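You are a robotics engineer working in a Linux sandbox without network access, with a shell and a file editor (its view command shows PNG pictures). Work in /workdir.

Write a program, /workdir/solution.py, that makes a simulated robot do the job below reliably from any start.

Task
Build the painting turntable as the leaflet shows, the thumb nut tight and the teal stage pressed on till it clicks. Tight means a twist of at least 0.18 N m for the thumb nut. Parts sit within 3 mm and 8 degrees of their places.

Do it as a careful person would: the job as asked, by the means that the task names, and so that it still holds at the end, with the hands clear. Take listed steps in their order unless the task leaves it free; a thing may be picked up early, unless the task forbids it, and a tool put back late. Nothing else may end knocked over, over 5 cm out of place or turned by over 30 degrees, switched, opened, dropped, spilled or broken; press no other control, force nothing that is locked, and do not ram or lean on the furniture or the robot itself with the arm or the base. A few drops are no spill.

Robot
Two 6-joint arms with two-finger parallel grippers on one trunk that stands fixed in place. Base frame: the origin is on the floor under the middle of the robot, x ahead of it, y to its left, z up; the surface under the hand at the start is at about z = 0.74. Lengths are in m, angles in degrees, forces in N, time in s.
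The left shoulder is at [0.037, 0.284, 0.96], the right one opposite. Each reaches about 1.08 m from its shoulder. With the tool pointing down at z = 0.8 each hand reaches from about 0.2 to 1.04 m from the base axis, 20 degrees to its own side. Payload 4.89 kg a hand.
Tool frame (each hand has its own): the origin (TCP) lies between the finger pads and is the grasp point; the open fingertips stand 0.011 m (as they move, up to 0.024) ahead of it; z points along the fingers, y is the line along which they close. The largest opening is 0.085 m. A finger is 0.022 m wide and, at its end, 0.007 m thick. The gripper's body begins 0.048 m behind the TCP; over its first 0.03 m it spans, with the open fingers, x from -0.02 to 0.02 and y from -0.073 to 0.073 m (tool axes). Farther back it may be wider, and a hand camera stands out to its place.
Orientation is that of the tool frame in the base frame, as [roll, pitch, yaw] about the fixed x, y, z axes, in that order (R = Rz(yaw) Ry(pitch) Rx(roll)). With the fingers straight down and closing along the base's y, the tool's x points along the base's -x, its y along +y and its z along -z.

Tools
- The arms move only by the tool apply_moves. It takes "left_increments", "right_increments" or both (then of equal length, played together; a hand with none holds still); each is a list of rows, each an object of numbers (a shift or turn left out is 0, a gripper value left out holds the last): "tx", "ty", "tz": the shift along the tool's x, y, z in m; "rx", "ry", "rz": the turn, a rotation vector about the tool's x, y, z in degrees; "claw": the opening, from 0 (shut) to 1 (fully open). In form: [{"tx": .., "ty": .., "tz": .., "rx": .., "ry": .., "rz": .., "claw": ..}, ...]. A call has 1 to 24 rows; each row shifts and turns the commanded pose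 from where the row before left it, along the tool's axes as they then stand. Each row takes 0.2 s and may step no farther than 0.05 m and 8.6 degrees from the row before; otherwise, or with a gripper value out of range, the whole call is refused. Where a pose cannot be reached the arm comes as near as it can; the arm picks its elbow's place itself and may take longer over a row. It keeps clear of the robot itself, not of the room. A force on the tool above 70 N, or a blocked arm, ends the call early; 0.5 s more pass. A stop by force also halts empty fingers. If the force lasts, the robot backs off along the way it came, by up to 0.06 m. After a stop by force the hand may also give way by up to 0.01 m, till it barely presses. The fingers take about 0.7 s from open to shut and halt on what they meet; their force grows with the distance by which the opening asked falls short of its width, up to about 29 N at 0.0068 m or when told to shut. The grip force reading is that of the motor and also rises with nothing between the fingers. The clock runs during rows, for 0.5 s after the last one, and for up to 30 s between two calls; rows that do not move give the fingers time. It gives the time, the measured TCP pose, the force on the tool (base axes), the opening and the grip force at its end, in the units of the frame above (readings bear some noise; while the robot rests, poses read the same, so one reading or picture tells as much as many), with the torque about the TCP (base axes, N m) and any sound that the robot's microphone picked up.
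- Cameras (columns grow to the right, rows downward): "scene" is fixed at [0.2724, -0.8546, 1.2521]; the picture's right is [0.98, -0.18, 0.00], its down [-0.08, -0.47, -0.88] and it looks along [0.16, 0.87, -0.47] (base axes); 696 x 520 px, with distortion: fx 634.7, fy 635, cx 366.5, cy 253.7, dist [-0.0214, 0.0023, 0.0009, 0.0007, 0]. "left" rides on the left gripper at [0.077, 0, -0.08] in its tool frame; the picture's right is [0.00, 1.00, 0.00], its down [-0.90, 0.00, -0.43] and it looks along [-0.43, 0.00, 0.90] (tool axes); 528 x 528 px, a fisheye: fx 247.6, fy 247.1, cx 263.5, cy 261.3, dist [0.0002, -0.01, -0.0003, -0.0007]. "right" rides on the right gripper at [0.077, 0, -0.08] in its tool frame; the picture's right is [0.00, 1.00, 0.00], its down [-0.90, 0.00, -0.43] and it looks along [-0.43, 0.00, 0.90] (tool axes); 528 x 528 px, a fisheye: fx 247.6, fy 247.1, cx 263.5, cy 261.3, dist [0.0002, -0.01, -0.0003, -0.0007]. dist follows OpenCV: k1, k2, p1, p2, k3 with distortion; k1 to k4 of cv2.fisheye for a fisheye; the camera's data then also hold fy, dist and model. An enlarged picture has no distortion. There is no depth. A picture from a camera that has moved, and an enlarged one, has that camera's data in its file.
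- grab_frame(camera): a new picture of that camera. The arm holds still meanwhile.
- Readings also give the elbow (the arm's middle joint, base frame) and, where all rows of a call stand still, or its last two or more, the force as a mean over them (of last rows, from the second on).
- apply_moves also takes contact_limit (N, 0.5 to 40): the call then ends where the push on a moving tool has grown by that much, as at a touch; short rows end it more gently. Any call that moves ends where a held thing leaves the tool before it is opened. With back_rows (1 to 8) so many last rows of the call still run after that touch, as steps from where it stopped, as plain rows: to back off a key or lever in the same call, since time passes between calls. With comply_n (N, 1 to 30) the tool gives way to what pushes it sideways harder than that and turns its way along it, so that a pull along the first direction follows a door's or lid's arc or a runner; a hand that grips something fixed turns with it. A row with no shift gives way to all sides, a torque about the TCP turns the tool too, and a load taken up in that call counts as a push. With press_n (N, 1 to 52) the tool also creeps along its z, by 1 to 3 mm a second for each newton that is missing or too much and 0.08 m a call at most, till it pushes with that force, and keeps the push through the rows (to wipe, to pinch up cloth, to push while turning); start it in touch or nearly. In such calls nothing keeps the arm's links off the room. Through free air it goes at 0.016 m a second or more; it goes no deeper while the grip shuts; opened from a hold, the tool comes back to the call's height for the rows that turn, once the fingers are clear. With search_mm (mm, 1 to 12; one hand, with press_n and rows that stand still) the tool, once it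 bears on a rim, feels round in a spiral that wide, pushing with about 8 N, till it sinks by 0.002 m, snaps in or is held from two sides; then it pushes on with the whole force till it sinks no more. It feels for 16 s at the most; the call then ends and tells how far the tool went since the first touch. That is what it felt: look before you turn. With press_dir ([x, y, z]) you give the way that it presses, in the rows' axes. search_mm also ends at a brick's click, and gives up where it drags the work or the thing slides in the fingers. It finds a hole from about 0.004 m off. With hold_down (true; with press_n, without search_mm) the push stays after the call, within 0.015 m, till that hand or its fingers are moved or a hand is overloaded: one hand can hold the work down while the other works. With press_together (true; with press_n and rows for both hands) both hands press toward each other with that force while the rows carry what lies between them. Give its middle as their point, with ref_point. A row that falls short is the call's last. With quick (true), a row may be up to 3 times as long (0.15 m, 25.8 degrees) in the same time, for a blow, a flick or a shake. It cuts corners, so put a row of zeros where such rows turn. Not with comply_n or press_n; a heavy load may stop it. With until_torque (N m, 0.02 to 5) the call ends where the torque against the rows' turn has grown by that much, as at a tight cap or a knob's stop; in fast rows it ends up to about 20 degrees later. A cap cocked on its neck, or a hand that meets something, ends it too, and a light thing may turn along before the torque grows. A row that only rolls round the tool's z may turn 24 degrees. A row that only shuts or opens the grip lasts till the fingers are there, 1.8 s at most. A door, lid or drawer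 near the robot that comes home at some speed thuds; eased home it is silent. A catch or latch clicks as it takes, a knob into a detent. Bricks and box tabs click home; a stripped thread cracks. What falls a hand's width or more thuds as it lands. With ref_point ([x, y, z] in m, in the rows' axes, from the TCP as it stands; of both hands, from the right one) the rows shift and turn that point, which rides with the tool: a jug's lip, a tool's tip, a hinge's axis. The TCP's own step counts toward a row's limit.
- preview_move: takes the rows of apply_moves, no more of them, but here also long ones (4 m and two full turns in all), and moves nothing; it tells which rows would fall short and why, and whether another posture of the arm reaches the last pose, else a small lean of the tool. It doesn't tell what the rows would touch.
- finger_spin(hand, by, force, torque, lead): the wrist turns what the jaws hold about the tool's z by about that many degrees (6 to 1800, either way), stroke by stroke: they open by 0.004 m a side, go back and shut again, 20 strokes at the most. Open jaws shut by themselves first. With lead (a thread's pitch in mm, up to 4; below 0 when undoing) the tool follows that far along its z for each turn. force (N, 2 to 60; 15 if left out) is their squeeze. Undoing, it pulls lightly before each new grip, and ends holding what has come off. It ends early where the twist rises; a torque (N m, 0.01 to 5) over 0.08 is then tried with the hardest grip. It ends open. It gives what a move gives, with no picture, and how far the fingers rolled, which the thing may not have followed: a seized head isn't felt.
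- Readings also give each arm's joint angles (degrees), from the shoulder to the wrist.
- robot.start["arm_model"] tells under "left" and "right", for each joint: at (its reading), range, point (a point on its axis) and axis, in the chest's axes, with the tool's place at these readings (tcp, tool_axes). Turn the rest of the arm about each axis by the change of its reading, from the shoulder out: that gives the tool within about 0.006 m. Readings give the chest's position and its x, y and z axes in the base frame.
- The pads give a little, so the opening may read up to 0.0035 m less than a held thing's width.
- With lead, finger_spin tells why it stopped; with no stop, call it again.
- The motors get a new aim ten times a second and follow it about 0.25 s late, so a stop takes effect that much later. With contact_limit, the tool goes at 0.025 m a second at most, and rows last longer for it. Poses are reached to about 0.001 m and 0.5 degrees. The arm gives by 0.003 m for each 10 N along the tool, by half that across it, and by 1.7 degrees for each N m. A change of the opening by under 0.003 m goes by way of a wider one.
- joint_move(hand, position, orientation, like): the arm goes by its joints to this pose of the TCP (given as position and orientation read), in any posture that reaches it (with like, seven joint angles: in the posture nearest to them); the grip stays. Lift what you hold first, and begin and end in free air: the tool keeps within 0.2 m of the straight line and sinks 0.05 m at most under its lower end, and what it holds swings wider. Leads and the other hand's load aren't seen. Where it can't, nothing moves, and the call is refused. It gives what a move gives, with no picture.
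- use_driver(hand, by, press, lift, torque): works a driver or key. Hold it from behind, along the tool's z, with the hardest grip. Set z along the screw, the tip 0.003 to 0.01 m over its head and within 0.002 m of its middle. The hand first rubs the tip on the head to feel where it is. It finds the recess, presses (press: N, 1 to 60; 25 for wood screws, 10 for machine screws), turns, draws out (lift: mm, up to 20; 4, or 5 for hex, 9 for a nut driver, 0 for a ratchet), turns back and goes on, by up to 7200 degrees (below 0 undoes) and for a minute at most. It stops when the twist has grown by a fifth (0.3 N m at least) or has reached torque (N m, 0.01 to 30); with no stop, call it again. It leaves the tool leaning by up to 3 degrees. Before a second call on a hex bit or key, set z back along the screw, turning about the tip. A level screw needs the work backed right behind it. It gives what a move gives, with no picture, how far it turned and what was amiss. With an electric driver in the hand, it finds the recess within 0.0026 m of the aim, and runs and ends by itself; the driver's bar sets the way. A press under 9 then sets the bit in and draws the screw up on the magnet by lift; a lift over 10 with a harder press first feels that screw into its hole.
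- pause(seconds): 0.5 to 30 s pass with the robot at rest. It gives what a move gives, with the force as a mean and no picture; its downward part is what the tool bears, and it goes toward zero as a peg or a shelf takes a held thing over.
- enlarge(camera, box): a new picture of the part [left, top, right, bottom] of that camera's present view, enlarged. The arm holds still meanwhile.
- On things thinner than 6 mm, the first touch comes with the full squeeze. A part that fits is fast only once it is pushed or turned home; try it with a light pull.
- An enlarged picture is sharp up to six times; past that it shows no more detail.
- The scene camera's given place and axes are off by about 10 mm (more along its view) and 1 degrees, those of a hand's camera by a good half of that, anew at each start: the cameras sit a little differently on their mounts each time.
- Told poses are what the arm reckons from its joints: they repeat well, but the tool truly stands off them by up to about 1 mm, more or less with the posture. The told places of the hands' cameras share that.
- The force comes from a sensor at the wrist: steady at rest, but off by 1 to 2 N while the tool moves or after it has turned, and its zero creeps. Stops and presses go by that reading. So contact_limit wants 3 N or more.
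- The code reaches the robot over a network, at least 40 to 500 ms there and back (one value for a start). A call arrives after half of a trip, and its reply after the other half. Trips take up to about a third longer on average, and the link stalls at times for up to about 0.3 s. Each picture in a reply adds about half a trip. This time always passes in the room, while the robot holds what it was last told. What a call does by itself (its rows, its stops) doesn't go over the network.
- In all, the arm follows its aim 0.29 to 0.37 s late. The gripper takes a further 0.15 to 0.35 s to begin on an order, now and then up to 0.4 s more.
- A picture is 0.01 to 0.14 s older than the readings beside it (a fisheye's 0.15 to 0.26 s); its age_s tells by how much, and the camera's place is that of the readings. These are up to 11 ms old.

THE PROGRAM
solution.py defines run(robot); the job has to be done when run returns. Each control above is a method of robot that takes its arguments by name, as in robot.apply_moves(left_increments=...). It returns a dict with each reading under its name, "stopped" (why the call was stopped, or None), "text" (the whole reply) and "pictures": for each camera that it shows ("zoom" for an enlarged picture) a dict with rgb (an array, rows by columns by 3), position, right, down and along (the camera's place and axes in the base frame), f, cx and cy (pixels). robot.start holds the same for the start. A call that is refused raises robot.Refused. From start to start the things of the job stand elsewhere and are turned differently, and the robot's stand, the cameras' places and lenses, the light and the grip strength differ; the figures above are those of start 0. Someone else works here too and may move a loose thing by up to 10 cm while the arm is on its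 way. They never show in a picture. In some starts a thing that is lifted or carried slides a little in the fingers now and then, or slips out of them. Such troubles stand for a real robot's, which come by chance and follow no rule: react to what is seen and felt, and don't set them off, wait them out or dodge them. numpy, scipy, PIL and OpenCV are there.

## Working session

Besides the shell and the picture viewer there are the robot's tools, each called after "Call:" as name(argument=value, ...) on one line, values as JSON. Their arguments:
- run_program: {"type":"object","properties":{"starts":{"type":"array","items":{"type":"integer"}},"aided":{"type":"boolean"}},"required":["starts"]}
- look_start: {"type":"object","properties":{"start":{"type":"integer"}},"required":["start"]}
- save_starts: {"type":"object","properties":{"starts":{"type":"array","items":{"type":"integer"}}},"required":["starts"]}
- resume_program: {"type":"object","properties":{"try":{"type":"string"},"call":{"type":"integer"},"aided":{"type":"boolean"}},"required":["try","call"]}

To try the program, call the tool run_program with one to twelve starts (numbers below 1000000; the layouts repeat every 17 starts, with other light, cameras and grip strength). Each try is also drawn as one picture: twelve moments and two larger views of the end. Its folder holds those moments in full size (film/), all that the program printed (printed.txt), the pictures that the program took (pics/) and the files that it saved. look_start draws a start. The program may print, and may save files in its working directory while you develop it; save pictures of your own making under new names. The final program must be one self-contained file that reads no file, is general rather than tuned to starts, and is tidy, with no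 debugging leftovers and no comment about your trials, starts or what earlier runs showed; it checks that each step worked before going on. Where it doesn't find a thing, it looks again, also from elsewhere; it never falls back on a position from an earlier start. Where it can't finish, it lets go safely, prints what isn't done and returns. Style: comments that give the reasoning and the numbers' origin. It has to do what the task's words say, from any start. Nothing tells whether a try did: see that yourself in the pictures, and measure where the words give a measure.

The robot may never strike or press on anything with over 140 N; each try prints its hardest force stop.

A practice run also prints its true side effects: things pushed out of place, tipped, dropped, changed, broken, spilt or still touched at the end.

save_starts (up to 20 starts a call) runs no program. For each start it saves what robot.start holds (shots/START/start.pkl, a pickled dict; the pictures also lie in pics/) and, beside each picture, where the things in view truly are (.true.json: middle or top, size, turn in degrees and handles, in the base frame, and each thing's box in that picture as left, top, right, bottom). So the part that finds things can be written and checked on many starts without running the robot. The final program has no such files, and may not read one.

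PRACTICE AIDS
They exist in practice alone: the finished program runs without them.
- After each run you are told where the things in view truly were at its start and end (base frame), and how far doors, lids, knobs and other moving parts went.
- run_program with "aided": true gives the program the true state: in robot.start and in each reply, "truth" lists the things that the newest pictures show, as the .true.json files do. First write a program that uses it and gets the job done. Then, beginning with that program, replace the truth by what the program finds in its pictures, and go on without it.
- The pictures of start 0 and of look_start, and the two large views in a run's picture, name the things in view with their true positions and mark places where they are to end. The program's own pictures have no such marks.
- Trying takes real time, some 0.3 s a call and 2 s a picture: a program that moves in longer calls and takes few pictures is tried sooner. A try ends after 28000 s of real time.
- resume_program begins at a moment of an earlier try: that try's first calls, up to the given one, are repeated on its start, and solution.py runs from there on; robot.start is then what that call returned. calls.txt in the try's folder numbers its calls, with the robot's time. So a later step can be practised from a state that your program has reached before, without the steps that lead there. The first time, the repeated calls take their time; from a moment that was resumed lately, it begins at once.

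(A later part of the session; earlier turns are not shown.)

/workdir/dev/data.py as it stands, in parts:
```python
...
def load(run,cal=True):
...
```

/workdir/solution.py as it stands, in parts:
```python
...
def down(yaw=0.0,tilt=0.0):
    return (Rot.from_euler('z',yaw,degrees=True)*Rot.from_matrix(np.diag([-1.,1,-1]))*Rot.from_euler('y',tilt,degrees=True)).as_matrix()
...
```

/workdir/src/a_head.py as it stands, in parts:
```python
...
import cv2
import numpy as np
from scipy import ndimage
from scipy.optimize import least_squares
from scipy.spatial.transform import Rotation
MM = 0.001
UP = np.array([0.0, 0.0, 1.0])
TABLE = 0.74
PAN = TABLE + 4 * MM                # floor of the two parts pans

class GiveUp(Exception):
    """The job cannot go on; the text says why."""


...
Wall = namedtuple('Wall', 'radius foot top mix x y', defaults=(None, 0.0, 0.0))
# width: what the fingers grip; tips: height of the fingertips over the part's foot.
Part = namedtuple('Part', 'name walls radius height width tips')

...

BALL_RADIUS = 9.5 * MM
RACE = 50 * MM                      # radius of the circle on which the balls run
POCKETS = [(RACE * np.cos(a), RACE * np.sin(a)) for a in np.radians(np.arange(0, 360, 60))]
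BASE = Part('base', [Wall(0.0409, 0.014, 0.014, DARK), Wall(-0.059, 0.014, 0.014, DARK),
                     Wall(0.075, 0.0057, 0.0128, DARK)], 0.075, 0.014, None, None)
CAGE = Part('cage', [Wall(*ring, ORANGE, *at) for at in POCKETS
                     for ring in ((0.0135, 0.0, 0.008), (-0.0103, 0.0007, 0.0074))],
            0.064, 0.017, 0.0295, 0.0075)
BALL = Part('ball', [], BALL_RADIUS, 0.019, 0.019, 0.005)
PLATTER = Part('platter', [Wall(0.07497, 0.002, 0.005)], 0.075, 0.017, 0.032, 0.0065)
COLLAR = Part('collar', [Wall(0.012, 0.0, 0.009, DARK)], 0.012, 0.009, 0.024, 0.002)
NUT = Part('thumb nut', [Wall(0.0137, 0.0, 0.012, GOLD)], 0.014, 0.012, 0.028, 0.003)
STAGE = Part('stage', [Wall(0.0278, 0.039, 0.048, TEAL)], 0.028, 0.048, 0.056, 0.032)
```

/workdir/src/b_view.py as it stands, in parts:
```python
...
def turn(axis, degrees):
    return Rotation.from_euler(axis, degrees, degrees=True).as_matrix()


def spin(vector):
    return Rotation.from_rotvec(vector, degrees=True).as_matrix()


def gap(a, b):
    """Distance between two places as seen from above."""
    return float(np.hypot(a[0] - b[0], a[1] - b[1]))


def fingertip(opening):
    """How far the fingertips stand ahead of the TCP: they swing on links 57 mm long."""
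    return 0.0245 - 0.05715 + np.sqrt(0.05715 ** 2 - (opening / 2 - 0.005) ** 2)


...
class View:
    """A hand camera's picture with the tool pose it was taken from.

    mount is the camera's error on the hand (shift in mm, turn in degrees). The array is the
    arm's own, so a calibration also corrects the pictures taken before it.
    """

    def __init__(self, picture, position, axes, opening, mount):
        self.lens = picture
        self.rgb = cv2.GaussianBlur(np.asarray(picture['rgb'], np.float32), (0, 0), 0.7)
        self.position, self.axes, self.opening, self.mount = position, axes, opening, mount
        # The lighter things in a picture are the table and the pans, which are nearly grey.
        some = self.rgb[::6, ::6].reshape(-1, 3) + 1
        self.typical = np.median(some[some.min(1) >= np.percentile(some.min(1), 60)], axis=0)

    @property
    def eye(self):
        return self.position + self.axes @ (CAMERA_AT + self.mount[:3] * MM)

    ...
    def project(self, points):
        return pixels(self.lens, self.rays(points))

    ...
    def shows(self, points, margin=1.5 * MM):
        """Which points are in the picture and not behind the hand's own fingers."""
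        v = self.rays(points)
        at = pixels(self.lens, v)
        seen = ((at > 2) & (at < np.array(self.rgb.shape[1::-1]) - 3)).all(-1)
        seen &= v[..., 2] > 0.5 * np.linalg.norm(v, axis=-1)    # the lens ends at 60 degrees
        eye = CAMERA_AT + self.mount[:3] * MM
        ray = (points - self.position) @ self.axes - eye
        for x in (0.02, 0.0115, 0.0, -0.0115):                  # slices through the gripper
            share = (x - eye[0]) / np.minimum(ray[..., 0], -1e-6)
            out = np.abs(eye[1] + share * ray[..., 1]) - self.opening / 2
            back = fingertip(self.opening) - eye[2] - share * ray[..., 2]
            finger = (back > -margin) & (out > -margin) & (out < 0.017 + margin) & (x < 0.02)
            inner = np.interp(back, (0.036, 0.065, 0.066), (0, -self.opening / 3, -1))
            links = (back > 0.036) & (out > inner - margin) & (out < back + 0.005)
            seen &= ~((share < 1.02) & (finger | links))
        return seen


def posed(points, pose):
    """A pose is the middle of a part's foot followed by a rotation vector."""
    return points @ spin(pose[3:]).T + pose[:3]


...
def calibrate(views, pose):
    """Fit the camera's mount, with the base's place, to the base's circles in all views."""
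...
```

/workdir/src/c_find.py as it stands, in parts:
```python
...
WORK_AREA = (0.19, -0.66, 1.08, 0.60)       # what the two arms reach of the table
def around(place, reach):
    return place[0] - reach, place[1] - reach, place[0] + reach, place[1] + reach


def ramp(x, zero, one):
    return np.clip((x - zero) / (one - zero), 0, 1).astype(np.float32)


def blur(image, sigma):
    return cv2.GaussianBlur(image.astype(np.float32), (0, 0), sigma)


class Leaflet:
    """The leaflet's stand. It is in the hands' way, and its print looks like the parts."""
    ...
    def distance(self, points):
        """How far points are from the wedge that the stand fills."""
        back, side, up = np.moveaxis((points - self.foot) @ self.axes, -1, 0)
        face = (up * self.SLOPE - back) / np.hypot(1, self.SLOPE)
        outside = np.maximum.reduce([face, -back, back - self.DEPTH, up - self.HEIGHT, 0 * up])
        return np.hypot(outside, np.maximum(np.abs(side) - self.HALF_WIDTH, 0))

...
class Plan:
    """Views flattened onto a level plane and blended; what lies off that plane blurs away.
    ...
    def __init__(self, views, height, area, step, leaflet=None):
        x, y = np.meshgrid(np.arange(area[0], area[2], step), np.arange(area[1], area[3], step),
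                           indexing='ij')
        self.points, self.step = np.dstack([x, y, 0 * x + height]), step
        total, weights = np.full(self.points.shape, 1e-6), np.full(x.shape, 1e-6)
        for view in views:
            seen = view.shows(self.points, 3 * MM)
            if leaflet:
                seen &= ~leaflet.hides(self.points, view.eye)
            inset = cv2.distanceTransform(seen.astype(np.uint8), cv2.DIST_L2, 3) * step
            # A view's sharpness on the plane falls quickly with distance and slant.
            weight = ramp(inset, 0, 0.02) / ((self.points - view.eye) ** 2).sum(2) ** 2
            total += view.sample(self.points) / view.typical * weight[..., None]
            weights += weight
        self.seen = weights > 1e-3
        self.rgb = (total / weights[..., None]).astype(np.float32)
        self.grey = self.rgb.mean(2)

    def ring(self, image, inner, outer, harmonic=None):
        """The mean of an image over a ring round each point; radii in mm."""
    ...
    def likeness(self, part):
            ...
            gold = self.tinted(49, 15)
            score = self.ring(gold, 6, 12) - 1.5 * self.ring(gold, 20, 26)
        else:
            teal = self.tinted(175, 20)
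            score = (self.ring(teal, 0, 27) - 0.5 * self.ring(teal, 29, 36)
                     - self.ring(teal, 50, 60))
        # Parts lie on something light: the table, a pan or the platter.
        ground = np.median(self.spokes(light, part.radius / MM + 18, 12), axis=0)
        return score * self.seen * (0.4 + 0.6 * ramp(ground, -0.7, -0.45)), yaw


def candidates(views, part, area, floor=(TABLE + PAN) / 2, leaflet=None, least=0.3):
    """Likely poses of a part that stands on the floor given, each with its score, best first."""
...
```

View /workdir/m1.png

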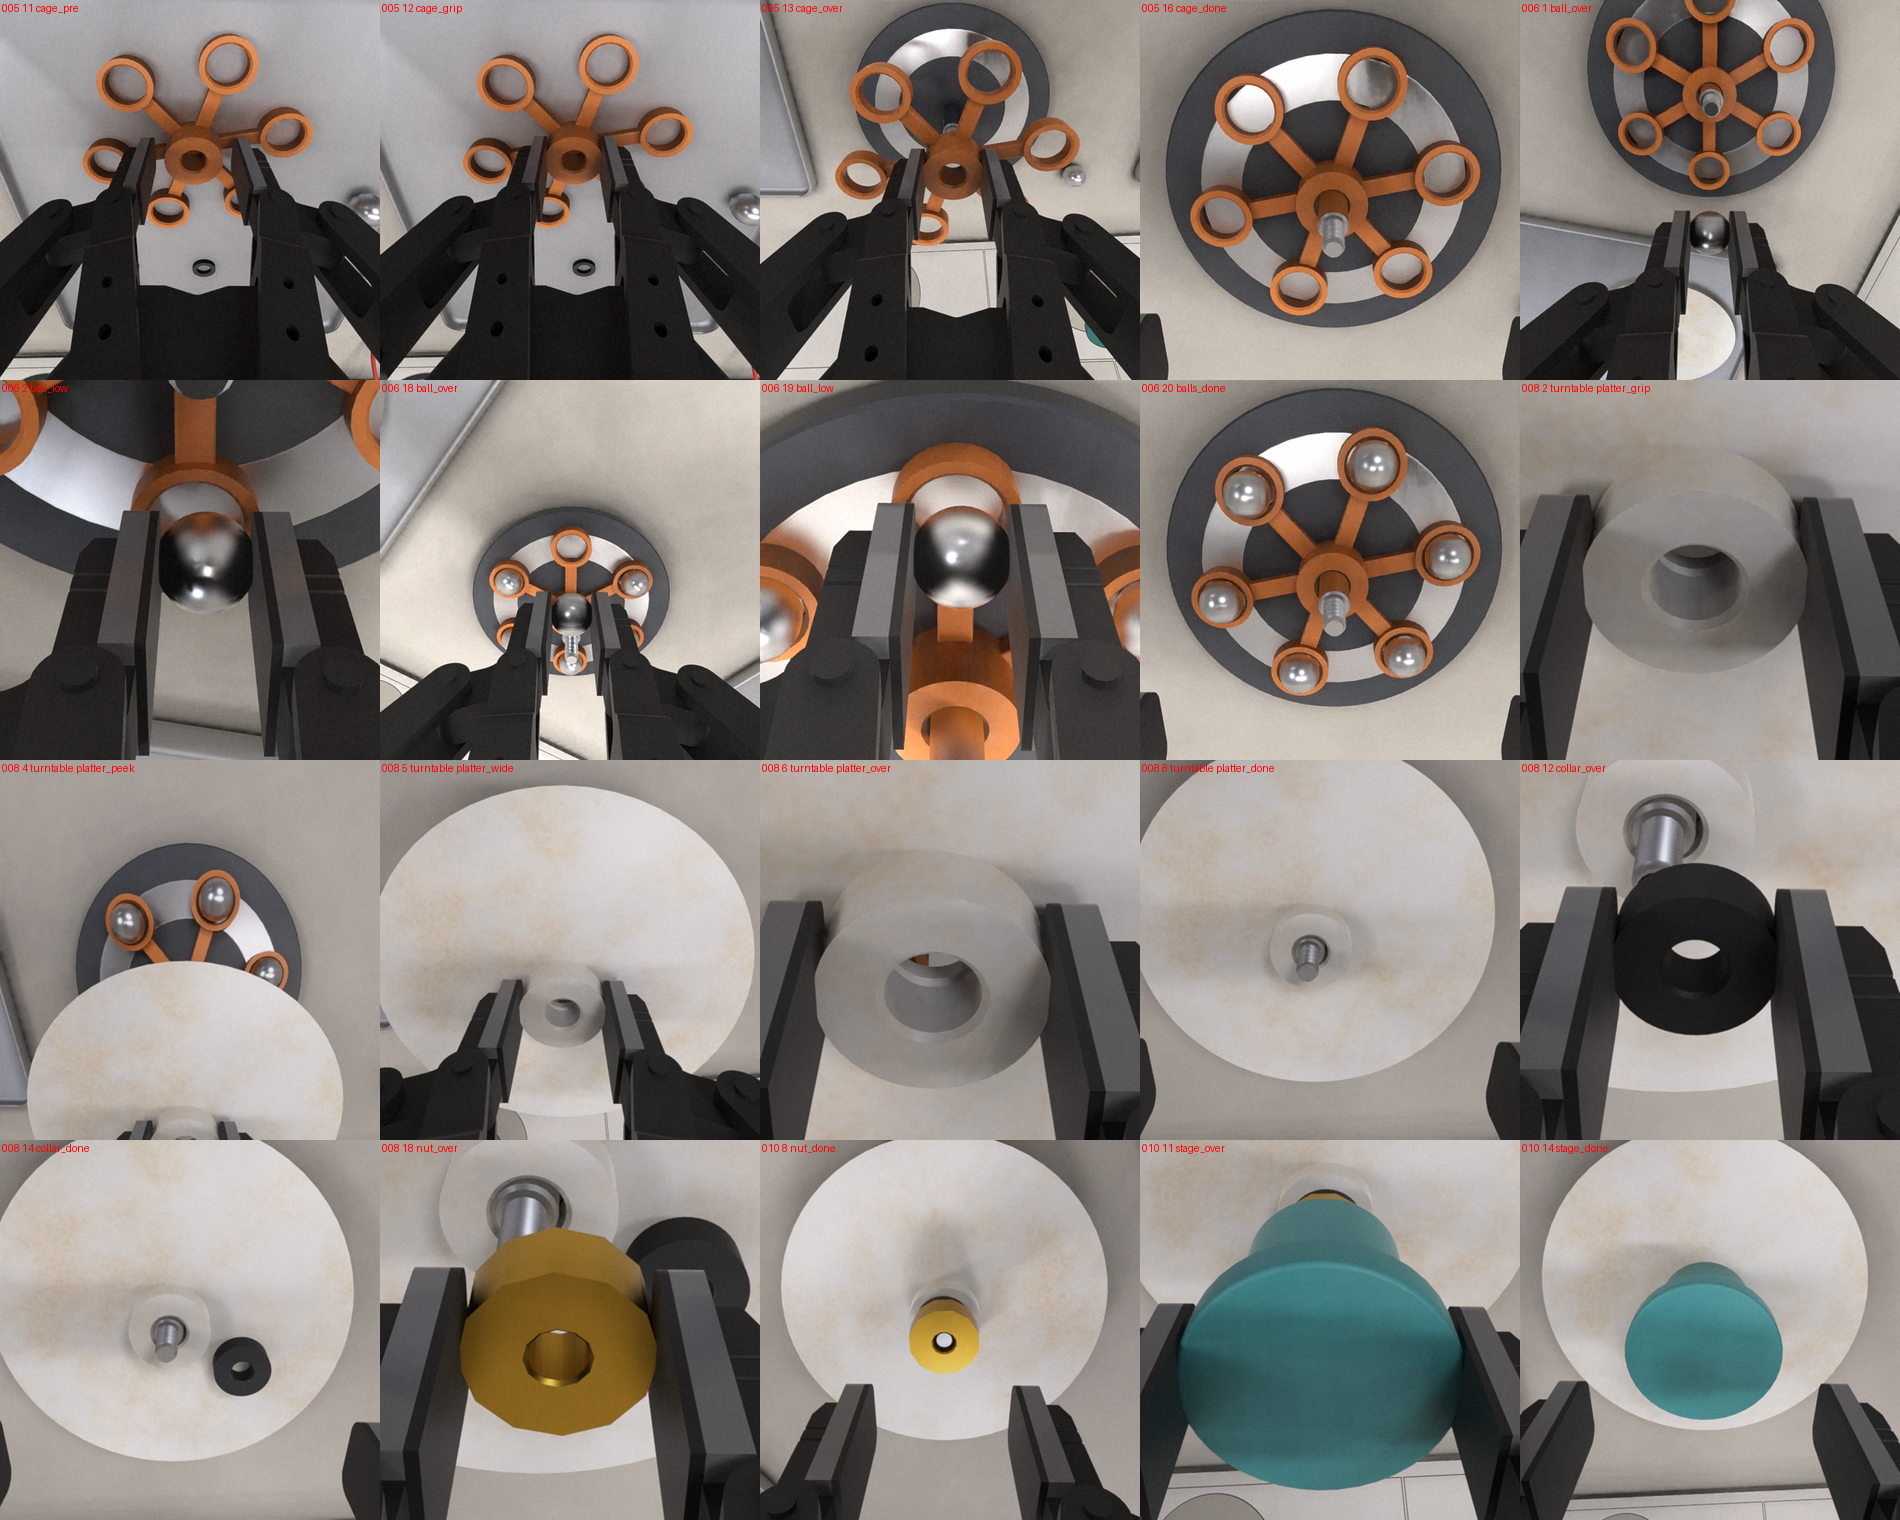

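```bash
cd /workdir; grep -v "^go " runs/010_start14/printed.txt | cut -c1-170 | sed -n 8,90p; tail -5 runs/010_start14/calls.txt | cut -c1-200; ls runs/010_start14
```

```text
   >> ["stopped in row 15 (right hand): the force on the tool changed by as much as was asked; the commanded pose now lies on the row's line, as far along as the tool got
   TRUE [([0.567, -0.068, 0.795], 0, 174.0, [0.791, 0.8])]
   TRUE [([0.568, -0.068, 0.774], 0, -3.0, [0.74, 0.809])]
real 52.34448838233948
claw 0.0340 t 281.8 [0.5679, -0.0674, 0.8163] [-179.9, 0.0, 180.0] F [0.3, -0.1, 0.3] T [0.02, 0.02, 0.0] op 0.0335 0.1
   TRUE [([0.567, -0.068, 0.795], 0, 174.0, [0.791, 0.8])]
   TRUE [([0.568, -0.068, 0.774], 0, -3.0, [0.74, 0.809])]
claw 0.0000 t 292.8 [0.4183, -0.2744, 0.7714] [-179.9, 0.0, -180.0] F [0.3, 0.5, 0.1] T [-0.08, 0.02, 0.02] op 0.0281 34.8
   >> []
   TRUE [([0.568, -0.067, 0.82], 0, 22.0, [0.814, 0.826])]
   TRUE [([0.568, -0.068, 0.774], 0, -3.0, [0.74, 0.809])]
STOP stopped in row 5 (right hand): the force on the tool changed by as muc
down t 305.0 [0.5681, -0.0679, 0.8343] [179.8, 0.1, -10.2] F [0.1, -1.2, -1.7] T [0.01, 0.04, 0.01] op 0.0281 34.9
   >> ["stopped in row 5 (right hand): the force on the tool changed by as much as was asked; the commanded pose now lies on the row's line, as far along as the tool got"
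   TRUE [([0.568, -0.068, 0.813], 0, 22.0, [0.807, 0.819])]
   TRUE [([0.568, -0.068, 0.774], 0, -3.0, [0.74, 0.809])]
real 101.8381416797638
[22.3, 29.1, 0.0, 101.5, 130.4, 90.1, -147.6] [320.0, -20.0]
first t 309.6 [0.5682, -0.0681, 0.833] [179.9, 0.1, 50.1] F [-1.5, -6.0, 2.2] T [-0.16, 0.1, -0.22] op 0.0281 34.8
   >> []
back t 315.1 [0.5682, -0.0678, 0.8295] [179.7, 0.3, -9.9] F [-1.6, -3.5, 0.7] T [-0.2, 0.06, 0.0] op 0.0281 17.3
   >> []
turn t 318.4 [0.568, -0.0681, 0.8284] [-179.9, 0.4, 50.3] F [-1.5, -3.0, -4.2] T [-0.12, 0.04, -0.24] op 0.0281 16.5
   >> []
[22.2, 29.6, 0.0, 101.5, 130.7, 90.1, 151.9]
back t 323.5 [0.5679, -0.0677, 0.8284] [179.6, 0.0, -9.8] F [-1.6, -2.7, 0.2] T [-0.03, 0.02, 0.02] op 0.0281 17.4
   >> []
turn t 327.0 [0.5678, -0.0677, 0.8273] [-179.9, 0.3, 49.8] F [-1.9, -3.3, -4.4] T [-0.1, 0.05, -0.25] op 0.0281 16.1
   >> []
[22.2, 29.7, 0.0, 101.6, 131.0, 90.0, 152.5]
   TRUE [([0.568, -0.068, 0.81], 0, -157.0, [0.804, 0.816])]
   TRUE [([0.568, -0.068, 0.774], 0, -4.0, [0.74, 0.809])]
back t 332.2 [0.5678, -0.0675, 0.8272] [179.5, 0.1, -10.0] F [-2.4, -3.4, 0.7] T [0.06, 0.01, -0.01] op 0.0281 16.5
   >> []
turn t 336.4 [0.5681, -0.0676, 0.8262] [-179.8, 0.4, 49.8] F [-2.5, -2.4, -6.1] T [-0.24, -0.04, -0.22] op 0.0281 16.4
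   >> []
[22.2, 29.9, 0.0, 101.5, 130.9, 90.0, 152.5]
back t 342.7 [0.5679, -0.0677, 0.8276] [179.9, 0.2, -10.2] F [-0.3, -0.1, 3.2] T [-0.04, 0.03, 0.04] op 0.0281 16.4
   >> []
turn t 346.0 [0.5679, -0.0678, 0.8265] [-179.9, 0.2, 49.7] F [-1.6, -2.4, -3.9] T [-0.22, 0.06, -0.21] op 0.0281 16.5
   >> []
[22.2, 29.8, 0.0, 101.8, 131.3, 90.0, 152.5]
back t 351.1 [0.5679, -0.0674, 0.8254] [179.7, 0.1, -10.2] F [0.4, -0.2, -0.4] T [-0.04, 0.03, -0.03] op 0.0281 16.8
   >> []
turn t 354.4 [0.5679, -0.0677, 0.8245] [-179.8, 0.4, 49.9] F [-2.3, -3.2, -4.2] T [-0.11, 0.03, -0.2] op 0.0281 16.6
   >> []
[22.3, 30.0, 0.0, 101.6, 131.2, 90.0, 152.3]
back t 359.4 [0.5676, -0.0677, 0.8245] [179.7, 0.3, -9.8] F [-2.3, -3.4, 0.5] T [0.01, -0.08, 0.04] op 0.0281 16.5
   >> []
turn t 362.7 [0.5682, -0.0671, 0.824] [-179.8, 0.2, 50.0] F [1.1, 0.3, -4.5] T [-0.06, -0.07, -0.26] op 0.0273 15.9
   >> []
[22.2, 30.1, 0.0, 101.8, 131.6, 89.9, 152.2]
back t 367.6 [0.568, -0.0677, 0.8236] [179.6, -0.1, -9.9] F [0.6, -4.2, -0.2] T [-0.13, 0.03, -0.03] op 0.0273 13.6
   >> []
STOP stopped in row 3 (right hand): the torque grew by the amount asked; th
turn t 368.6 [0.5685, -0.0677, 0.8236] [179.7, 0.3, -20.2] F [-1.6, 1.0, -0.6] T [-0.08, -0.03, -0.21] op 0.0273 12.9
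   >> ['stopped in row 3 (right hand): the torque grew by the amount asked; the commanded pose is now the measured one']
[22.2, 30.2, 0.0, 101.6, 131.4, 90.1, -137.6]
   TRUE [([0.567, -0.067, 0.806], 0, 84.0, [0.8, 0.812])]
   TRUE [([0.567, -0.067, 0.774], 0, -5.0, [0.74, 0.809])]
claw 0.0360 t 370.2 [0.5685, -0.0677, 0.8236] [179.7, 0.3, -20.1] F [0.0, 0.3, -0.4] T [-0.05, -0.02, -0.02] op 0.0356 0.1
claw 0.0000 t 371.7 [0.5685, -0.0677, 0.8237] [179.7, 0.3, -20.1] F [-0.6, 0.7, 0.4] T [-0.05, -0.04, -0.03] op 0.0273 35.1
tight t 372.6 [0.5685, -0.0678, 0.8237] [179.7, 0.3, -22.6] F [-0.3, -0.3, 0.1] T [0.01, -0.06, 0.2] op 0.0273 34.4
   >> []
tight t 373.5 [0.5684, -0.0678, 0.8237] [179.7, 0.3, -25.3] F [-0.5, -0.4, -0.1] T [0.04, -0.03, 0.26] op 0.0268 34.8
   >> []
tight t 374.4 [0.5683, -0.0678, 0.8237] [179.7, 0.4, -28.5] F [-0.8, -0.3, 0.4] T [-0.02, -0.07, 0.3] op 0.0273 35.0
   >> []
tight t 375.3 [0.5684, -0.068, 0.8237] [179.7, 0.0, -31.4] F [-1.0, 0.5, -0.1] T [0.01, -0.04, 0.38] op 0.0273 34.6
   >> []
   TRUE [([0.567, -0.067, 0.806], 0, 76.0, [0.8, 0.812])]
   TRUE [([0.567, -0.067, 0.774], 0, -5.0, [0.74, 0.809])]
claw 0.0380 t 376.8 [0.5684, -0.068, 0.8237] [179.7, -0.1, -32.0] F [0.3, -0.1, -0.3] T [0.01, 0.05, -0.02] op 0.0385 0.1
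   TRUE [([0.567, -0.067, 0.806], 0, 76.0, [0.8, 0.812])]
   TRUE [([0.567, -0.067, 0.774], 0, -5.0, [0.74, 0.809])]
claw 0.0000 t 387.9 [0.3391, -0.3659, 0.7916] [-179.9, -0.2, -179.8] F [0.1, 0.3, 0.0] T [-0.05, 0.04, 0.0] op 0.0556 34.6
   >> []
   TRUE [([0.569, -0.067, 0.843], 0, 161.0, [0.818, 0.867])]
   TRUE [([0.567, -0.067, 0.774], 0, -5.0, [0.74, 0.809])]
STOP stopped in row 17 (right hand): the force on the tool changed by as mu
down t 398.3 [0.5689, -0.0672, 0.8414] [179.9, -0.1, 179.7] F [0.1, 0.5, 0.5] T [-0.07, 0.02, 0.03] op 0.0556 35.2
   >> ["stopped in row 17 (right hand): the force on the tool changed by as much as was asked; the commanded pose now lies on the row's line, as far along as the tool got
   TRUE [([0.569, -0.067, 0.814], 0, 161.0, [0.79, 0.838])]
283 407.7 s apply_moves
284 407.8 s enlarge
285 410.5 s apply_moves
286 411.6 s apply_moves
287 411.7 s enlarge
calls.txt
film
film.png
log.pkl
mount.pkl
pics
printed.txt
solution.py
```

```bash
cd /workdir; ls runs/013_start33/pics | head -30; ls runs/013_start33/pics | wc -l; head -12 runs/013_start33/calls.txt; du -sh runs runs/013_start33/*; df -h . | tail -1; cat runs/013_start33/pics/$(ls runs/013_start33/pics | grep json | tail -1); python3 - <<'E'
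import pickle
L=pickle.load(open('runs/013_start33/log.pkl','rb'));print(len(L))
T={}
for e in L:
    for t in e['truth']: T[t['name']]=t
for t in T.values(): print({k:v for k,v in t.items() if k!='box'})
E
```

```text
000_left.json
000_left.png
000_right.json
000_right.png
000_scene.json
000_scene.png
003_left.json
003_left.png
004_right.json
004_right.png
007_left.json
007_left.png
008_right.json
008_right.png
010_left.json
010_left.png
011_right.json
011_right.png
016_zoom.json
016_zoom.png
018_zoom.json
018_zoom.png
021_zoom.json
021_zoom.png
023_zoom.json
023_zoom.png
026_zoom.json
026_zoom.png
028_zoom.json
028_zoom.png
108
1 1.3 s apply_moves
2 3.3 s apply_moves
3 3.4 s grab_frame
4 3.5 s grab_frame
5 5.6 s apply_moves
6 5.7 s grab_frame
7 5.8 s grab_frame
8 8.2 s apply_moves
9 8.3 s grab_frame
10 8.4 s grab_frame
11 9.6 s apply_moves
12 11.1 s apply_moves
1.1G	runs
/dev/vda        252G  2.5G   79G   4% /
{"position": [0.3008, -0.4951, 0.9051], "right": [-0.0025, 1.0, 0.0008], "down": [0.9021, 0.0018, 0.4315], "along": [0.4315, 0.0017, -0.9021], "f": 812.6, "cx": 263.8, "cy": 214.4, "age_s": 0.25}51
{'name': 'turntable base', 'centre': [0.333, -0.034, 0.774], 'size': [0.15, 0.15, 0.069], 'yaw': -40.0, 'tilt': 0, 'foot_top_z': [0.74, 0.809]}
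{'name': 'ball cage', 'centre': [0.326, 0.197, 0.752], 'size': [0.127, 0.113, 0.017], 'yaw': 8.0, 'tilt': 0, 'foot_top_z': [0.744, 0.761]}
{'name': 'steel ball', 'centre': [0.346, 0.346, 0.753], 'size': [0.019, 0.019, 0.019], 'yaw': 101.0, 'tilt': 0, 'foot_top_z': [0.744, 0.763]}
{'name': 'turntable platter', 'centre': [0.474, -0.305, 0.752], 'size': [0.15, 0.15, 0.017], 'yaw': -90.0, 'tilt': 0, 'foot_top_z': [0.744, 0.761]}
{'name': 'spindle collar', 'centre': [0.26, -0.29, 0.744], 'size': [0.024, 0.024, 0.009], 'yaw': 46.0, 'tilt': 0, 'foot_top_z': [0.74, 0.749]}
{'name': 'thumb nut', 'centre': [0.43, -0.41, 0.75], 'size': [0.028, 0.028, 0.012], 'yaw': -87.0, 'tilt': 0, 'foot_top_z': [0.744, 0.756]}
{'name': 'painting stage', 'centre': [0.377, -0.494, 0.764], 'size': [0.056, 0.056, 0.048], 'yaw': -8.0, 'tilt': 0, 'foot_top_z': [0.74, 0.788]}
{'name': 'turntable leaflet', 'centre': [0.703, -0.083, 0.873], 'size': [0.42, 0.193, 0.265], 'yaw': -93.0, 'tilt': 0, 'foot_top_z': [0.74, 1.005]}
{'name': 'red hose plug', 'centre': [0.671, 0.41, 0.785], 'size': [0.015, 0.015, 0.05], 'yaw': -90.0, 'tilt': 90, 'foot_top_z': [0.777, 0.793]}
{'name': 'blue hose plug', 'centre': [0.671, 0.545, 0.785], 'size': [0.015, 0.015, 0.05], 'yaw': -90.0, 'tilt': 90, 'foot_top_z': [0.777, 0.793]}
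{'name': 'bearing pan', 'centre': [0.404, 0.235, 0.745], 'size': [0.25, 0.29, 0.011], 'yaw': -90.0, 'tilt': 0, 'foot_top_z': [0.74, 0.751]}
{'name': 'red air hose', 'centre': [0.541, 0.5, 0.751], 'corners': [[0.494, 0.582, 0.742], [0.489, 0.425, 0.742], [0.649, 0.41, 0.785], [0.649, 0.59, 0.785]], 'top_z': 0.785}
{'name': 'platter pan', 'centre': [0.419, -0.315, 0.745], 'size': [0.25, 0.29, 0.011], 'yaw': -90.0, 'tilt': 0, 'foot_top_z': [0.74, 0.751]}
{'name': 'blue air hose', 'centre': [0.575, 0.505, 0.755], 'corners': [[0.521, 0.528, 0.742], [0.524, 0.479, 0.742], [0.649, 0.465, 0.785], [0.649, 0.545, 0.785]], 'top_z': 0.785}
{'name': 'yellow air hose', 'centre': [0.563, 0.675, 0.754], 'corners': [[0.502, 0.706, 0.742], [0.498, 0.647, 0.742], [0.649, 0.635, 0.785], [0.649, 0.715, 0.785]], 'top_z': 0.785}
```

```bash
cd /workdir; python3 - <<'E'
import re
p='src/a_head.py';s=open(p).read()
s=s.replace('''class GiveUp(Exception):
    """The job cannot go on; the text says why."""
''','''class Mishap(Exception):
    """A step went wrong in a way that another try may mend."""


class GiveUp(Exception):
    """The job cannot go on."""
''')
s=s.replace('''# width: what the fingers grip; tips: height of the fingertips over the part's foot.
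Part = namedtuple('Part', 'name walls radius height width tips')''','''# width: what the fingers grip; tips: height of the fingertips over the part's foot; seat: height
# of that foot in the finished turntable.
Part = namedtuple('Part', 'name walls radius height width tips seat')''')
s=s.replace("0.075, 0.014, None, None)","0.075, 0.014, None, None, TABLE)")
s=s.replace("0.064, 0.017, 0.0295, 0.0075)","0.064, 0.017, 0.0295, 0.0075, TABLE + 0.014)")
s=s.replace("BALL_RADIUS, 0.019, 0.019, 0.005)","BALL_RADIUS, 0.019, 0.019, 0.005, TABLE + 0.014)")
s=s.replace("0.075, 0.017, 0.032, 0.0065)","0.075, 0.017, 0.032, 0.0065, TABLE + 0.033)")
s=s.replace("0.012, 0.009, 0.024, 0.002)","0.012, 0.009, 0.024, 0.002, SHOULDER)")
s=s.replace("0.014, 0.012, 0.028, 0.003)","0.014, 0.012, 0.028, 0.003, TABLE + 0.06)")
s=s.replace("0.028, 0.048, 0.056, 0.032)","0.028, 0.048, 0.056, 0.032, TABLE + 0.038)")
s=s.replace('''BALL_RADIUS = 9.5 * MM
''','''SHOULDER = TABLE + 0.0505           # where the 12 mm spindle steps down to its M8 thread
SPINDLE_TIP = TABLE + 0.069
PITCH = 1.25 * MM
BALL_RADIUS = 9.5 * MM
''')
open(p,'w').write(s)

p='src/b_view.py';s=open(p).read()
s=s.replace('''    arm's own, so a calibration also corrects the pictures taken before it.
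    """

    def __init__(self, picture, position, axes, opening, mount):
        self.lens = picture
''','''    arm's own, so a calibration also corrects the pictures taken before it. cover is the middle
    and the radius of a part in the hand.
    """

    def __init__(self, picture, position, axes, opening, mount, cover=None):
        self.lens, self.cover = picture, cover
''')
s=s.replace('''not behind the hand's own fingers."""''','''not behind the fingers or what they hold."""''')
s=s.replace('''            seen &= ~((share < 1.02) & (finger | links))
''','''            seen &= ~((share < 1.02) & (finger | links))
        if self.cover:
            middle, radius = self.cover
            ray = points - self.eye
            beside = self.eye + ray * (middle[2] - self.eye[2]) / ray[..., 2:] - middle
            seen &= (points[..., 2] > middle[2] - 0.02) | (norm(beside, axis=-1) > radius + 3 * MM)
''')
s=s.replace('np.linalg.norm','norm')
open(p,'w').write(s)
p='src/a_head.py';s=open(p).read()
s=s.replace("import numpy as np\n","import numpy as np\nfrom numpy.linalg import norm\n");open(p,'w').write(s)
p='src/c_find.py';s=open(p).read()
s=s.replace('''        return score * self.seen * (0.4 + 0.6 * ramp(ground, -0.7, -0.45)), yaw''','''        in_view = ramp(self.ring(self.seen, 0, 15), 0.9, 1)
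        return score * in_view * (0.4 + 0.6 * ramp(ground, -0.7, -0.45)), yaw''')
s=s.replace("self.seen = weights > 1e-3","self.seen = (weights > 1e-3).astype(np.float32)")
open(p,'w').write(s)
E
cat > src/d_arm.py <<'E'


# ------------------------------------------------------------------------------------------
# The arms. A station is a pose of a hand: x, y, z of the TCP, yaw and lean.
# ------------------------------------------------------------------------------------------

WIDE = 0.085                        # the largest opening
WRIST = 0.242                       # from the TCP back to the wrist joint
LOW = TABLE + 0.135                 # with the TCP this high, hand and load clear the spindle
HIGH = TABLE + 0.3                  # and this high, the fingers clear the leaflet
REST = [{'tx': 0.0}] * 2            # lets the arm settle, since pictures lag the readings


def hand_axes(yaw, lean):
    """The tool's axes: fingers down, turned about the vertical, leaned about the closing line."""
    return turn('z', yaw) @ np.diag([-1.0, 1.0, -1.0]) @ turn('y', lean)


def raised(station, by):
    return station + np.r_[0, 0, by, np.zeros(len(station) - 3)]


class Load:
    """A part in the fingers: where its middle is in the tool frame, and the lean that levels it."""

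    def __init__(self, part, pose, arm):
        self.part, self.origin, self.origin_yaw = part, pose, arm.here[3]
        self.update(pose, arm)
        self.middle[1] = 0.0                # the fingers centre what they grip

    def update(self, pose, arm):
        up = spin(pose[3:]) @ UP
        self.middle = (pose[:3] + up * self.part.height / 2 - arm.position) @ arm.axes
        self.lean = np.degrees(np.arcsin(up @ arm.axes[:, 0]))
        self.yaw = pose[5] - arm.here[3]

    def pose(self, arm):
        foot = arm.position + arm.axes @ self.middle - UP * self.part.height / 2
        return np.r_[foot, 0, 0, (self.yaw + arm.here[3] + 30) % 60 - 30]

    def station(self, place, height, yaw):
        """The station at which the part is level, with its foot at this place and height."""
        middle = np.r_[place[:2], height + self.part.height / 2]
        return np.r_[middle - hand_axes(yaw, self.lean) @ self.middle, yaw, self.lean]


class Arm:
    def __init__(self, robot, side, readings):
        self.robot, self.side, self.readings = robot, side, readings
        self.sign = 1 if side == 'left' else -1
        self.lens = readings['pictures'][side]
        self.shoulder = np.array(readings['arm_model'][side]['point'][0][:2])
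        self.mount = np.zeros(6)
        self.load = None

    def read(self, name):
        return np.array(self.readings[f'{self.side}_{name}'])

    @property
    def position(self):
        return self.read('position')

    @property
    def axes(self):
        return turn('xyz', self.read('orientation'))

    @property
    def here(self):
        """The hand's station; the joints tell how far a yaw beyond half a turn has gone."""
        joints, axes = self.read('joint angles'), self.axes
        rough = self.sign * (joints[6] - joints[0])
        yaw = np.degrees(np.arctan2(-axes[0, 1], axes[1, 1]))
        return np.r_[self.position, rough + (yaw - rough + 180) % 360 - 180,
                     np.degrees(np.arcsin(axes[2, 0]))]

    def overreach(self, station):
        """The level shift that brings a station into the ring that the wrist reaches."""
        wrist = station[:3] - WRIST * hand_axes(*station[3:])[:, 2]
        out = wrist[:2] - self.shoulder
        farthest = 0.1 + np.sqrt(0.795 ** 2 - (wrist[2] - 0.96) ** 2)
        return np.r_[out * (np.clip(norm(out), 0.295, farthest) / norm(out) - 1), 0, 0, 0]

    def least_lean(self, *places):
        """The smallest lean with which the hand reaches all these (place, yaw), low down."""
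        return min(sorted(range(-34, 35, 2), key=abs), key=lambda lean: sum(
            norm(self.overreach(np.r_[place[:2], LOW, yaw, lean])) for place, yaw in places))

    def over(self, place, height, yaw=0.0):
        return np.r_[place[:2], height, yaw, self.least_lean((place, yaw))]

    def play(self, rows, **options):
        """Runs the rows; tells whether a limit given among the options ended them."""
        for first in range(0, len(rows), 24):
            self.readings.pop('heard', None)
            self.readings.update(self.robot.apply_moves(
                **{f'{self.side}_increments': rows[first:first + 24]}, **options))
            stop = self.readings['stopped']
            if stop and 'asked' not in stop:
                raise Mishap(stop)
            if self.load and not self.holds(self.load.part):
                raise Mishap('it left the fingers')
            if stop:
                return True
        return False

    def rows(self, stations, step):
        """Rows through the stations, bent round what the arm cannot reach."""
        rows, position, axes = [], self.position, self.axes
        for start, end in zip([self.here, *stations], stations):
            path = np.array([start] + [s + self.overreach(s) for s in np.linspace(start, end, 20)])
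            change = np.diff(path, axis=0)
            length = np.maximum(norm(change[:, :3], axis=1) / step, norm(change[:, 3:], axis=1) / 7.5)
            length = np.r_[0, np.cumsum(length + 1e-9)]
            for at in np.linspace(0, length[-1], int(np.ceil(length[-1])) + 1)[1:]:
                station = np.array([np.interp(at, length, column) for column in path.T])
                shift, next_axes = (station[:3] - position) @ axes, hand_axes(*station[3:])
                twist = Rotation.from_matrix(axes.T @ next_axes).as_rotvec(degrees=True)
                rows.append(dict(zip(('tx', 'ty', 'tz', 'rx', 'ry', 'rz'),
                                     np.r_[shift, twist].tolist())))
                position, axes = station[:3], next_axes
        return rows

    def move(self, *stations, opening=None, wary=False):
        """Goes through free air; where that is not sure (wary), slowly and feeling for a touch."""
        rows = self.rows(stations, 0.02 if self.load else 0.04)
        if opening:
            rows[0]['claw'] = opening / WIDE
        if self.play(rows + REST, **({'contact_limit': 7} if wary else {})):
            raise Mishap('the hand met something on its way')
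        if norm((stations[-1] + self.overreach(stations[-1]))[:3] - self.position) > 0.015:
            raise Mishap('the arm fell short')

    def align(self, station, within=0.35 * MM):
        """The joints have some play, so a pose is reached closely only by correcting it."""
        for _ in range(5):
            if self.play(self.rows([station], 4 * MM), contact_limit=6):
                raise Mishap('the hand met something on its way')
            if gap(self.position, station) < within:
                return

    def lower(self, height):
        """Straight down at 1 cm/s, to this height of the TCP or to a touch."""
        return self.play(self.rows([raised(self.here, height - self.position[2])], 2 * MM),
                         contact_limit=4)

    def rise(self):
        if self.position[2] < LOW - 0.01:
            self.move(raised(self.here, LOW - self.position[2]))

    def fingers(self, opening):
        self.play([{'claw': float(min(opening / WIDE, 1))}])

    def holds(self, part):
        return abs(self.read('opening') - part.width) < 3 * MM

    def release(self):
        self.load = None
        self.fingers(self.read('opening') + 0.01)

    def view(self, picture):
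        cover = None
        if self.load and self.load.part is not CAGE:
            cover = self.position + self.axes @ self.load.middle, self.load.part.radius
        return View(picture, self.position, self.axes, float(self.read('opening')), self.mount,
                    cover)

    def glance(self):
        return self.view(self.robot.grab_frame(camera=self.side)['pictures'][self.side])

    def look(self, place, radius):
        """An enlarged picture of all within radius of a point."""
        a = np.linspace(0, 2 * np.pi, 16, endpoint=False)
        points = place[:3] + radius * np.c_[np.cos(a), np.sin(a), 0 * a]
        at = self.view(self.lens).project(points)
        size = np.array(self.lens['rgb'].shape[1::-1])
        half = np.clip(np.ptp(at, axis=0).max() / 2, size.min() / 12, size.min() / 2)
        middle = np.clip((at.min(0) + at.max(0)) / 2, half, size - half)
        box = [int(round(x)) for x in (*(middle - half), *(middle + half))]
        return self.view(self.robot.enlarge(camera=self.side, box=box)['pictures']['zoom'])

    def look_at(self, part, pose, margin=0.015):
        return self.look(raised(pose, 0.7 * part.height), part.radius + margin)
E
cat > src/e_job.py <<'E'


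# ------------------------------------------------------------------------------------------
# The job
# ------------------------------------------------------------------------------------------

TRIES = 6
PLAY = 0.014                        # the fingers come down this much wider than the part
# How far above its seat a part comes to rest when merely set down: the nut in the chamfer of
# its thread, the stage on its catches.
LOOSE = {NUT.name: 0.007, STAGE.name: 0.012}


class Job:
    def __init__(self, robot):
        self.robot, self.readings = robot, dict(robot.start)
        self.left, self.right = (Arm(robot, side, self.readings) for side in ('left', 'right'))
        self.arm = self.left                # the one at work; the other is parked
        self.leaflet = None
        self.front = np.inf                 # nothing tall stands nearer than this x
        self.axis = None                    # x and y of the spindle
        self.disc = BASE                    # what shows where that is; the platter hides the base
        self.guesses = {}                   # for each kind of part, where to look for it first
        self.doubts = []                    # places where a close look did not bear a find out
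        self.free_spot = None               # where the platter lay: level and clear

    def steps(self):
        return [('find the parts', self.survey),
                ('set the cage on the base', lambda: self.add(CAGE)),
                ('put six balls in the cage', self.fill_cage),
                ('set the platter on the balls', lambda: self.add(PLATTER)),
                ('set the collar on the spindle', lambda: self.add(COLLAR)),
                ('start the thumb nut', lambda: self.add(NUT)),
                ('tighten the thumb nut', self.tighten_nut),
                ('set the stage on the platter', lambda: self.add(STAGE)),
                ('press the stage till it clicks', self.press_stage)]

    def attempt(self, name, action, *arguments):
        """Gives the action's result, or None after a mishap, with the hand made empty."""
        try:
            return action(*arguments)
        except (Mishap, self.robot.Refused) as mishap:
            print(f'{name}: {mishap}')
        self.let_go()

    # ---- getting about

    def travel(self, goal, opening=None):
        """Beyond the leaflet's foot, where tall things stand, the hand only goes straight in."""
        arm = self.arm
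        arm.rise()
        out, back = (np.r_[min(s[0], self.front), s[1:]] for s in (arm.here, goal))
        if norm(arm.position - goal[:3]) > 0.04 or goal[0] <= self.front:
            if arm.position[0] > self.front + 5 * MM:
                arm.move(out, wary=True)
            arm.move(back, opening=opening)
        if goal[0] > self.front:
            arm.move(goal, opening=opening, wary=True)

    def park(self):
        self.travel(np.array([0.42, 0.55 * self.arm.sign, HIGH, 0, 0]))

    def use(self, arm):
        if arm is not self.arm:
            self.park()
            self.arm = arm
        return arm

    def arm_for(self, part, place):
        """The arm on the side of the part's pan, unless the place is too far across for it."""
        own, other = (self.left, self.right)[::1 if part in (CAGE, BALL) else -1]
        return self.use(own if gap(place, own.shoulder) < 0.95 and place[1] * own.sign > -0.27
                        else other)

    def let_go(self):
        """Puts back what the hand holds where it came from, and lifts the hand."""
        arm, load = self.arm, self.arm.load
        for _ in range(3):
            self.readings.update(self.robot.pause(seconds=1))
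            try:
                if arm.load and arm.holds(load.part):
                    home = load.station(load.origin, load.origin[2], load.origin_yaw)
                    self.travel(raised(home, LOW - home[2]))
                    arm.lower(home[2] - MM)
                if load:
                    self.guesses[load.part.name].insert(0, load.pose(arm))
                arm.release()
                return arm.rise()
            except (Mishap, self.robot.Refused) as mishap:
                print(f'letting go: {mishap}')

    # ---- finding and measuring

    def survey(self):
        views = []
        for arm, x, y in ((self.left, 0.7, 0.22), (self.left, 0.46, 0.33), (self.right, 0.7, -0.22),
                          (self.right, 0.5, -0.12), (self.right, 0.46, -0.42), (self.left, 0.52, 0.05)):
            arm.move(np.array([x, y, HIGH + 0.04, 0, 0]), opening=WIDE)
            views.append(arm.glance())
        self.read_survey(views, [BASE])
        for arm in (self.right, self.left):
            self.use(arm)
            if not any(self.attempt('calibration', self.calibrate_camera) for _ in range(TRIES)):
                raise GiveUp('the base could not be measured')
        self.read_survey(views, [CAGE, BALL, PLATTER, COLLAR, NUT, STAGE])

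    def read_survey(self, views, parts):
        self.leaflet = leaflet = Leaflet(views)
        self.front = leaflet.foot[0] - leaflet.HALF_WIDTH * abs(leaflet.axes[0, 1]) - 0.025
        for part in parts:
            floor = TABLE if part is BASE else (TABLE + PAN) / 2
            found = candidates(views, part, WORK_AREA, floor, leaflet)
            # What lies among the things at the back is less likely to be a part.
            found.sort(key=lambda item: 2 * max(item[1][0] - self.front, 0) - min(item[0], 0.8))
            self.guesses[part.name] = [pose for _, pose in found[:9 if part is BALL else 3]]

    def calibrate_camera(self):
        """Views from two heights, from the side and turned both ways fix all of the mount."""
        arm, views = self.arm, []
        arm.mount[:] = 0
        base = next(self.sightings(BASE))
        for x, y, z, yaw in ((0, 0, 0.1, 0), (-0.05, 0, 0, -90), (0, 0.06 * arm.sign, 0, 0),
                             (-0.05, 0, 0, 90), (0, 0, -0.009, 0)):
            self.travel(arm.over(base[:2] + [x, y], LOW + z, yaw))
            views.append(arm.look_at(BASE, base))
        base, support = calibrate(views, base)
        self.axis = base[:2]
        self.guesses[BASE.name].insert(0, base)
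        if support < 0.45:
            self.doubts.append(base)
            raise Mishap('the views of the base disagree')
        return True

    def floor(self, place):
        """The height of what a loose part lies on: table or pan, or else the turntable."""
        if gap(place, self.axis) > BASE.radius:
            return (TABLE + PAN) / 2
        return CAGE.seat if self.disc is BASE else STAGE.seat

    def sightings(self, part):
        """Looks from above where the part is thought to be, then everywhere; yields its poses."""
        guesses = self.guesses[part.name]
        first = guesses[0] if guesses else self.arm.position
        grid = sorted(((self.front + x, y) for x in (-0.32, -0.12, 0.08)
                       for y in np.arange(-0.53, 0.5, 0.2)), key=lambda place: gap(place, first))
        while guesses or grid:
            place = (guesses or grid).pop(0)
            arm = self.arm if part is self.disc else self.arm_for(part, place)
            x = np.clip(place[0], 0.37, self.front)
            self.travel(np.array([x, place[1], HIGH, 0, np.clip(150 * (x - place[0]), -25, 0)]), WIDE)
            reach = 0.125 + part.radius     # a thing may have been moved by 0.1 m
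            view = arm.look(np.r_[place[:2], TABLE], reach)
            for pose in self.pick_out(view, part, place, reach)[:2]:
                yield pose
        raise GiveUp(f'no {part.name} was found')

    def pick_out(self, view, part, place, reach):
        """The poses of a part that a view shows round a place, the likeliest first."""
        area = around(place, reach + 0.02)
        if part is self.disc:
            found = candidates([view], part, area, part.seat, self.leaflet)
        else:
            found = [(score, pose) for floor in ((TABLE + PAN) / 2, self.floor(self.axis))
                     for score, pose in candidates([view], part, area, floor, self.leaflet)
                     if self.floor(pose) == floor and not self.belongs(view, part, pose)]
        ranked = []
        for score, guess in found[:6]:
            pose, support = fit(view, part, guess, rise=(0.01 if part is BASE else 0.003))
            doubted = sum(gap(pose, doubt) < 0.012 for doubt in self.doubts)
            if min(score, 0.8) + support > 0.8 + 0.4 * doubted:
                pose[2] = guess[2]
                ranked.append((min(score, 0.8) + support - 4 * gap(pose, place), pose))
        return [pose for _, pose in sorted(ranked, key=lambda item: -item[0])]

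    def belongs(self, view, part, pose):
        """Whether a find on the turntable is the spindle, or a ball in its pocket."""
        middle = raised(pose, part.height / 2)[:3]
        spindle = np.linspace([*self.axis, middle[2]], [*self.axis, SPINDLE_TIP], 10) - view.eye
        behind = view.eye + spindle * (middle[2] - view.eye[2]) / spindle[:, 2:]
        return (norm(behind - middle, axis=1).min() < 0.012
                or part is BALL and min(gap(pose, pocket) for pocket in self.pockets()) < 0.012)

    def find(self, part):
        """Brings a hand over a loose part; gives its pose and the picture that shows it."""
        for guess in self.sightings(part):
            arm = self.arm_for(part, guess)
            self.travel(arm.over(guess, LOW), part.width + PLAY)
            view = arm.look_at(part, guess, 0.04 if part.radius < 0.05 else 0.02)
            for pose in self.pick_out(view, part, guess, part.radius + 0.02):
                self.guesses[part.name][:] = [g for g in self.guesses[part.name]
                                              if gap(g, pose) > 0.012]
                return pose, view
            self.doubts.append(guess)
            self.guesses[part.name].insert(0, guess)

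    def watch_base(self, station):
        """Measures the spindle's place from station(), which depends on it; gives the view."""
        arm = self.arm
        for _ in range(4):
            self.travel(station(), None if arm.load else WIDE)
            guess = np.r_[self.axis, self.disc.seat, 0, 0, 0]
            view = arm.look_at(self.disc, guess)
            pose, support = fit(view, self.disc, guess, rise=0.3 * MM)
            if support > 0.35:
                self.axis = pose[:2]
                return view
            near = self.pick_out(arm.look(guess, 0.19), self.disc, guess, 0.19)
            if not near and arm.load:
                raise Mishap('the base is no longer where it was')
            self.guesses[self.disc.name].insert(0, guess)
            self.axis = (near[0] if near else next(self.sightings(self.disc)))[:2]
        raise Mishap('the base could not be measured')

    def over_base(self):
        return self.arm.over(self.axis, LOW + 0.01)

    def watch_load(self):
        """Measures the part in the fingers, where it may have slid."""
        arm, part = self.arm, self.arm.load.part
        expected = arm.load.pose(arm)
        view = arm.look_at(part, expected, 0.012)
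        pose, support = fit(view, part, expected, reach=2 * MM, rise=0.2 * MM)
        if gap(pose, expected) > 0.8 * MM or support < 0.5:
            pose, support = fit(view, part, expected, reach=6 * MM, rise=4 * MM,
                                tilt=0 if part is BALL else 3)
            if support > 0.4:
                arm.load.update(pose, arm)

    # ---- picking up

    def grips(self, part, pose, view):
        """Ways to grip a part, as (yaw, lean, offset along the fingers' width), best first."""
        arm, opening = self.arm, part.width + PLAY
        plan = Plan([view], pose[2] + 0.006, around(pose, 0.045), 0.5 * MM)
        # Sharp edges round a small part are rims or neighbours on which a finger would land.
        slope = np.hypot(*np.gradient(np.log(blur(plan.grey, 1.2) + 0.05)))
        clutter = ramp(slope, 0.01, 0.04) * (part.radius < 0.02)
        ray = plan.points - view.eye
        for z in pose[2] + np.linspace(*((0.006, 0.013) if part is BALL else (0, part.height)), 4):
            beside = view.eye + ray * (z - view.eye[2]) / ray[..., 2:] - pose[:3]
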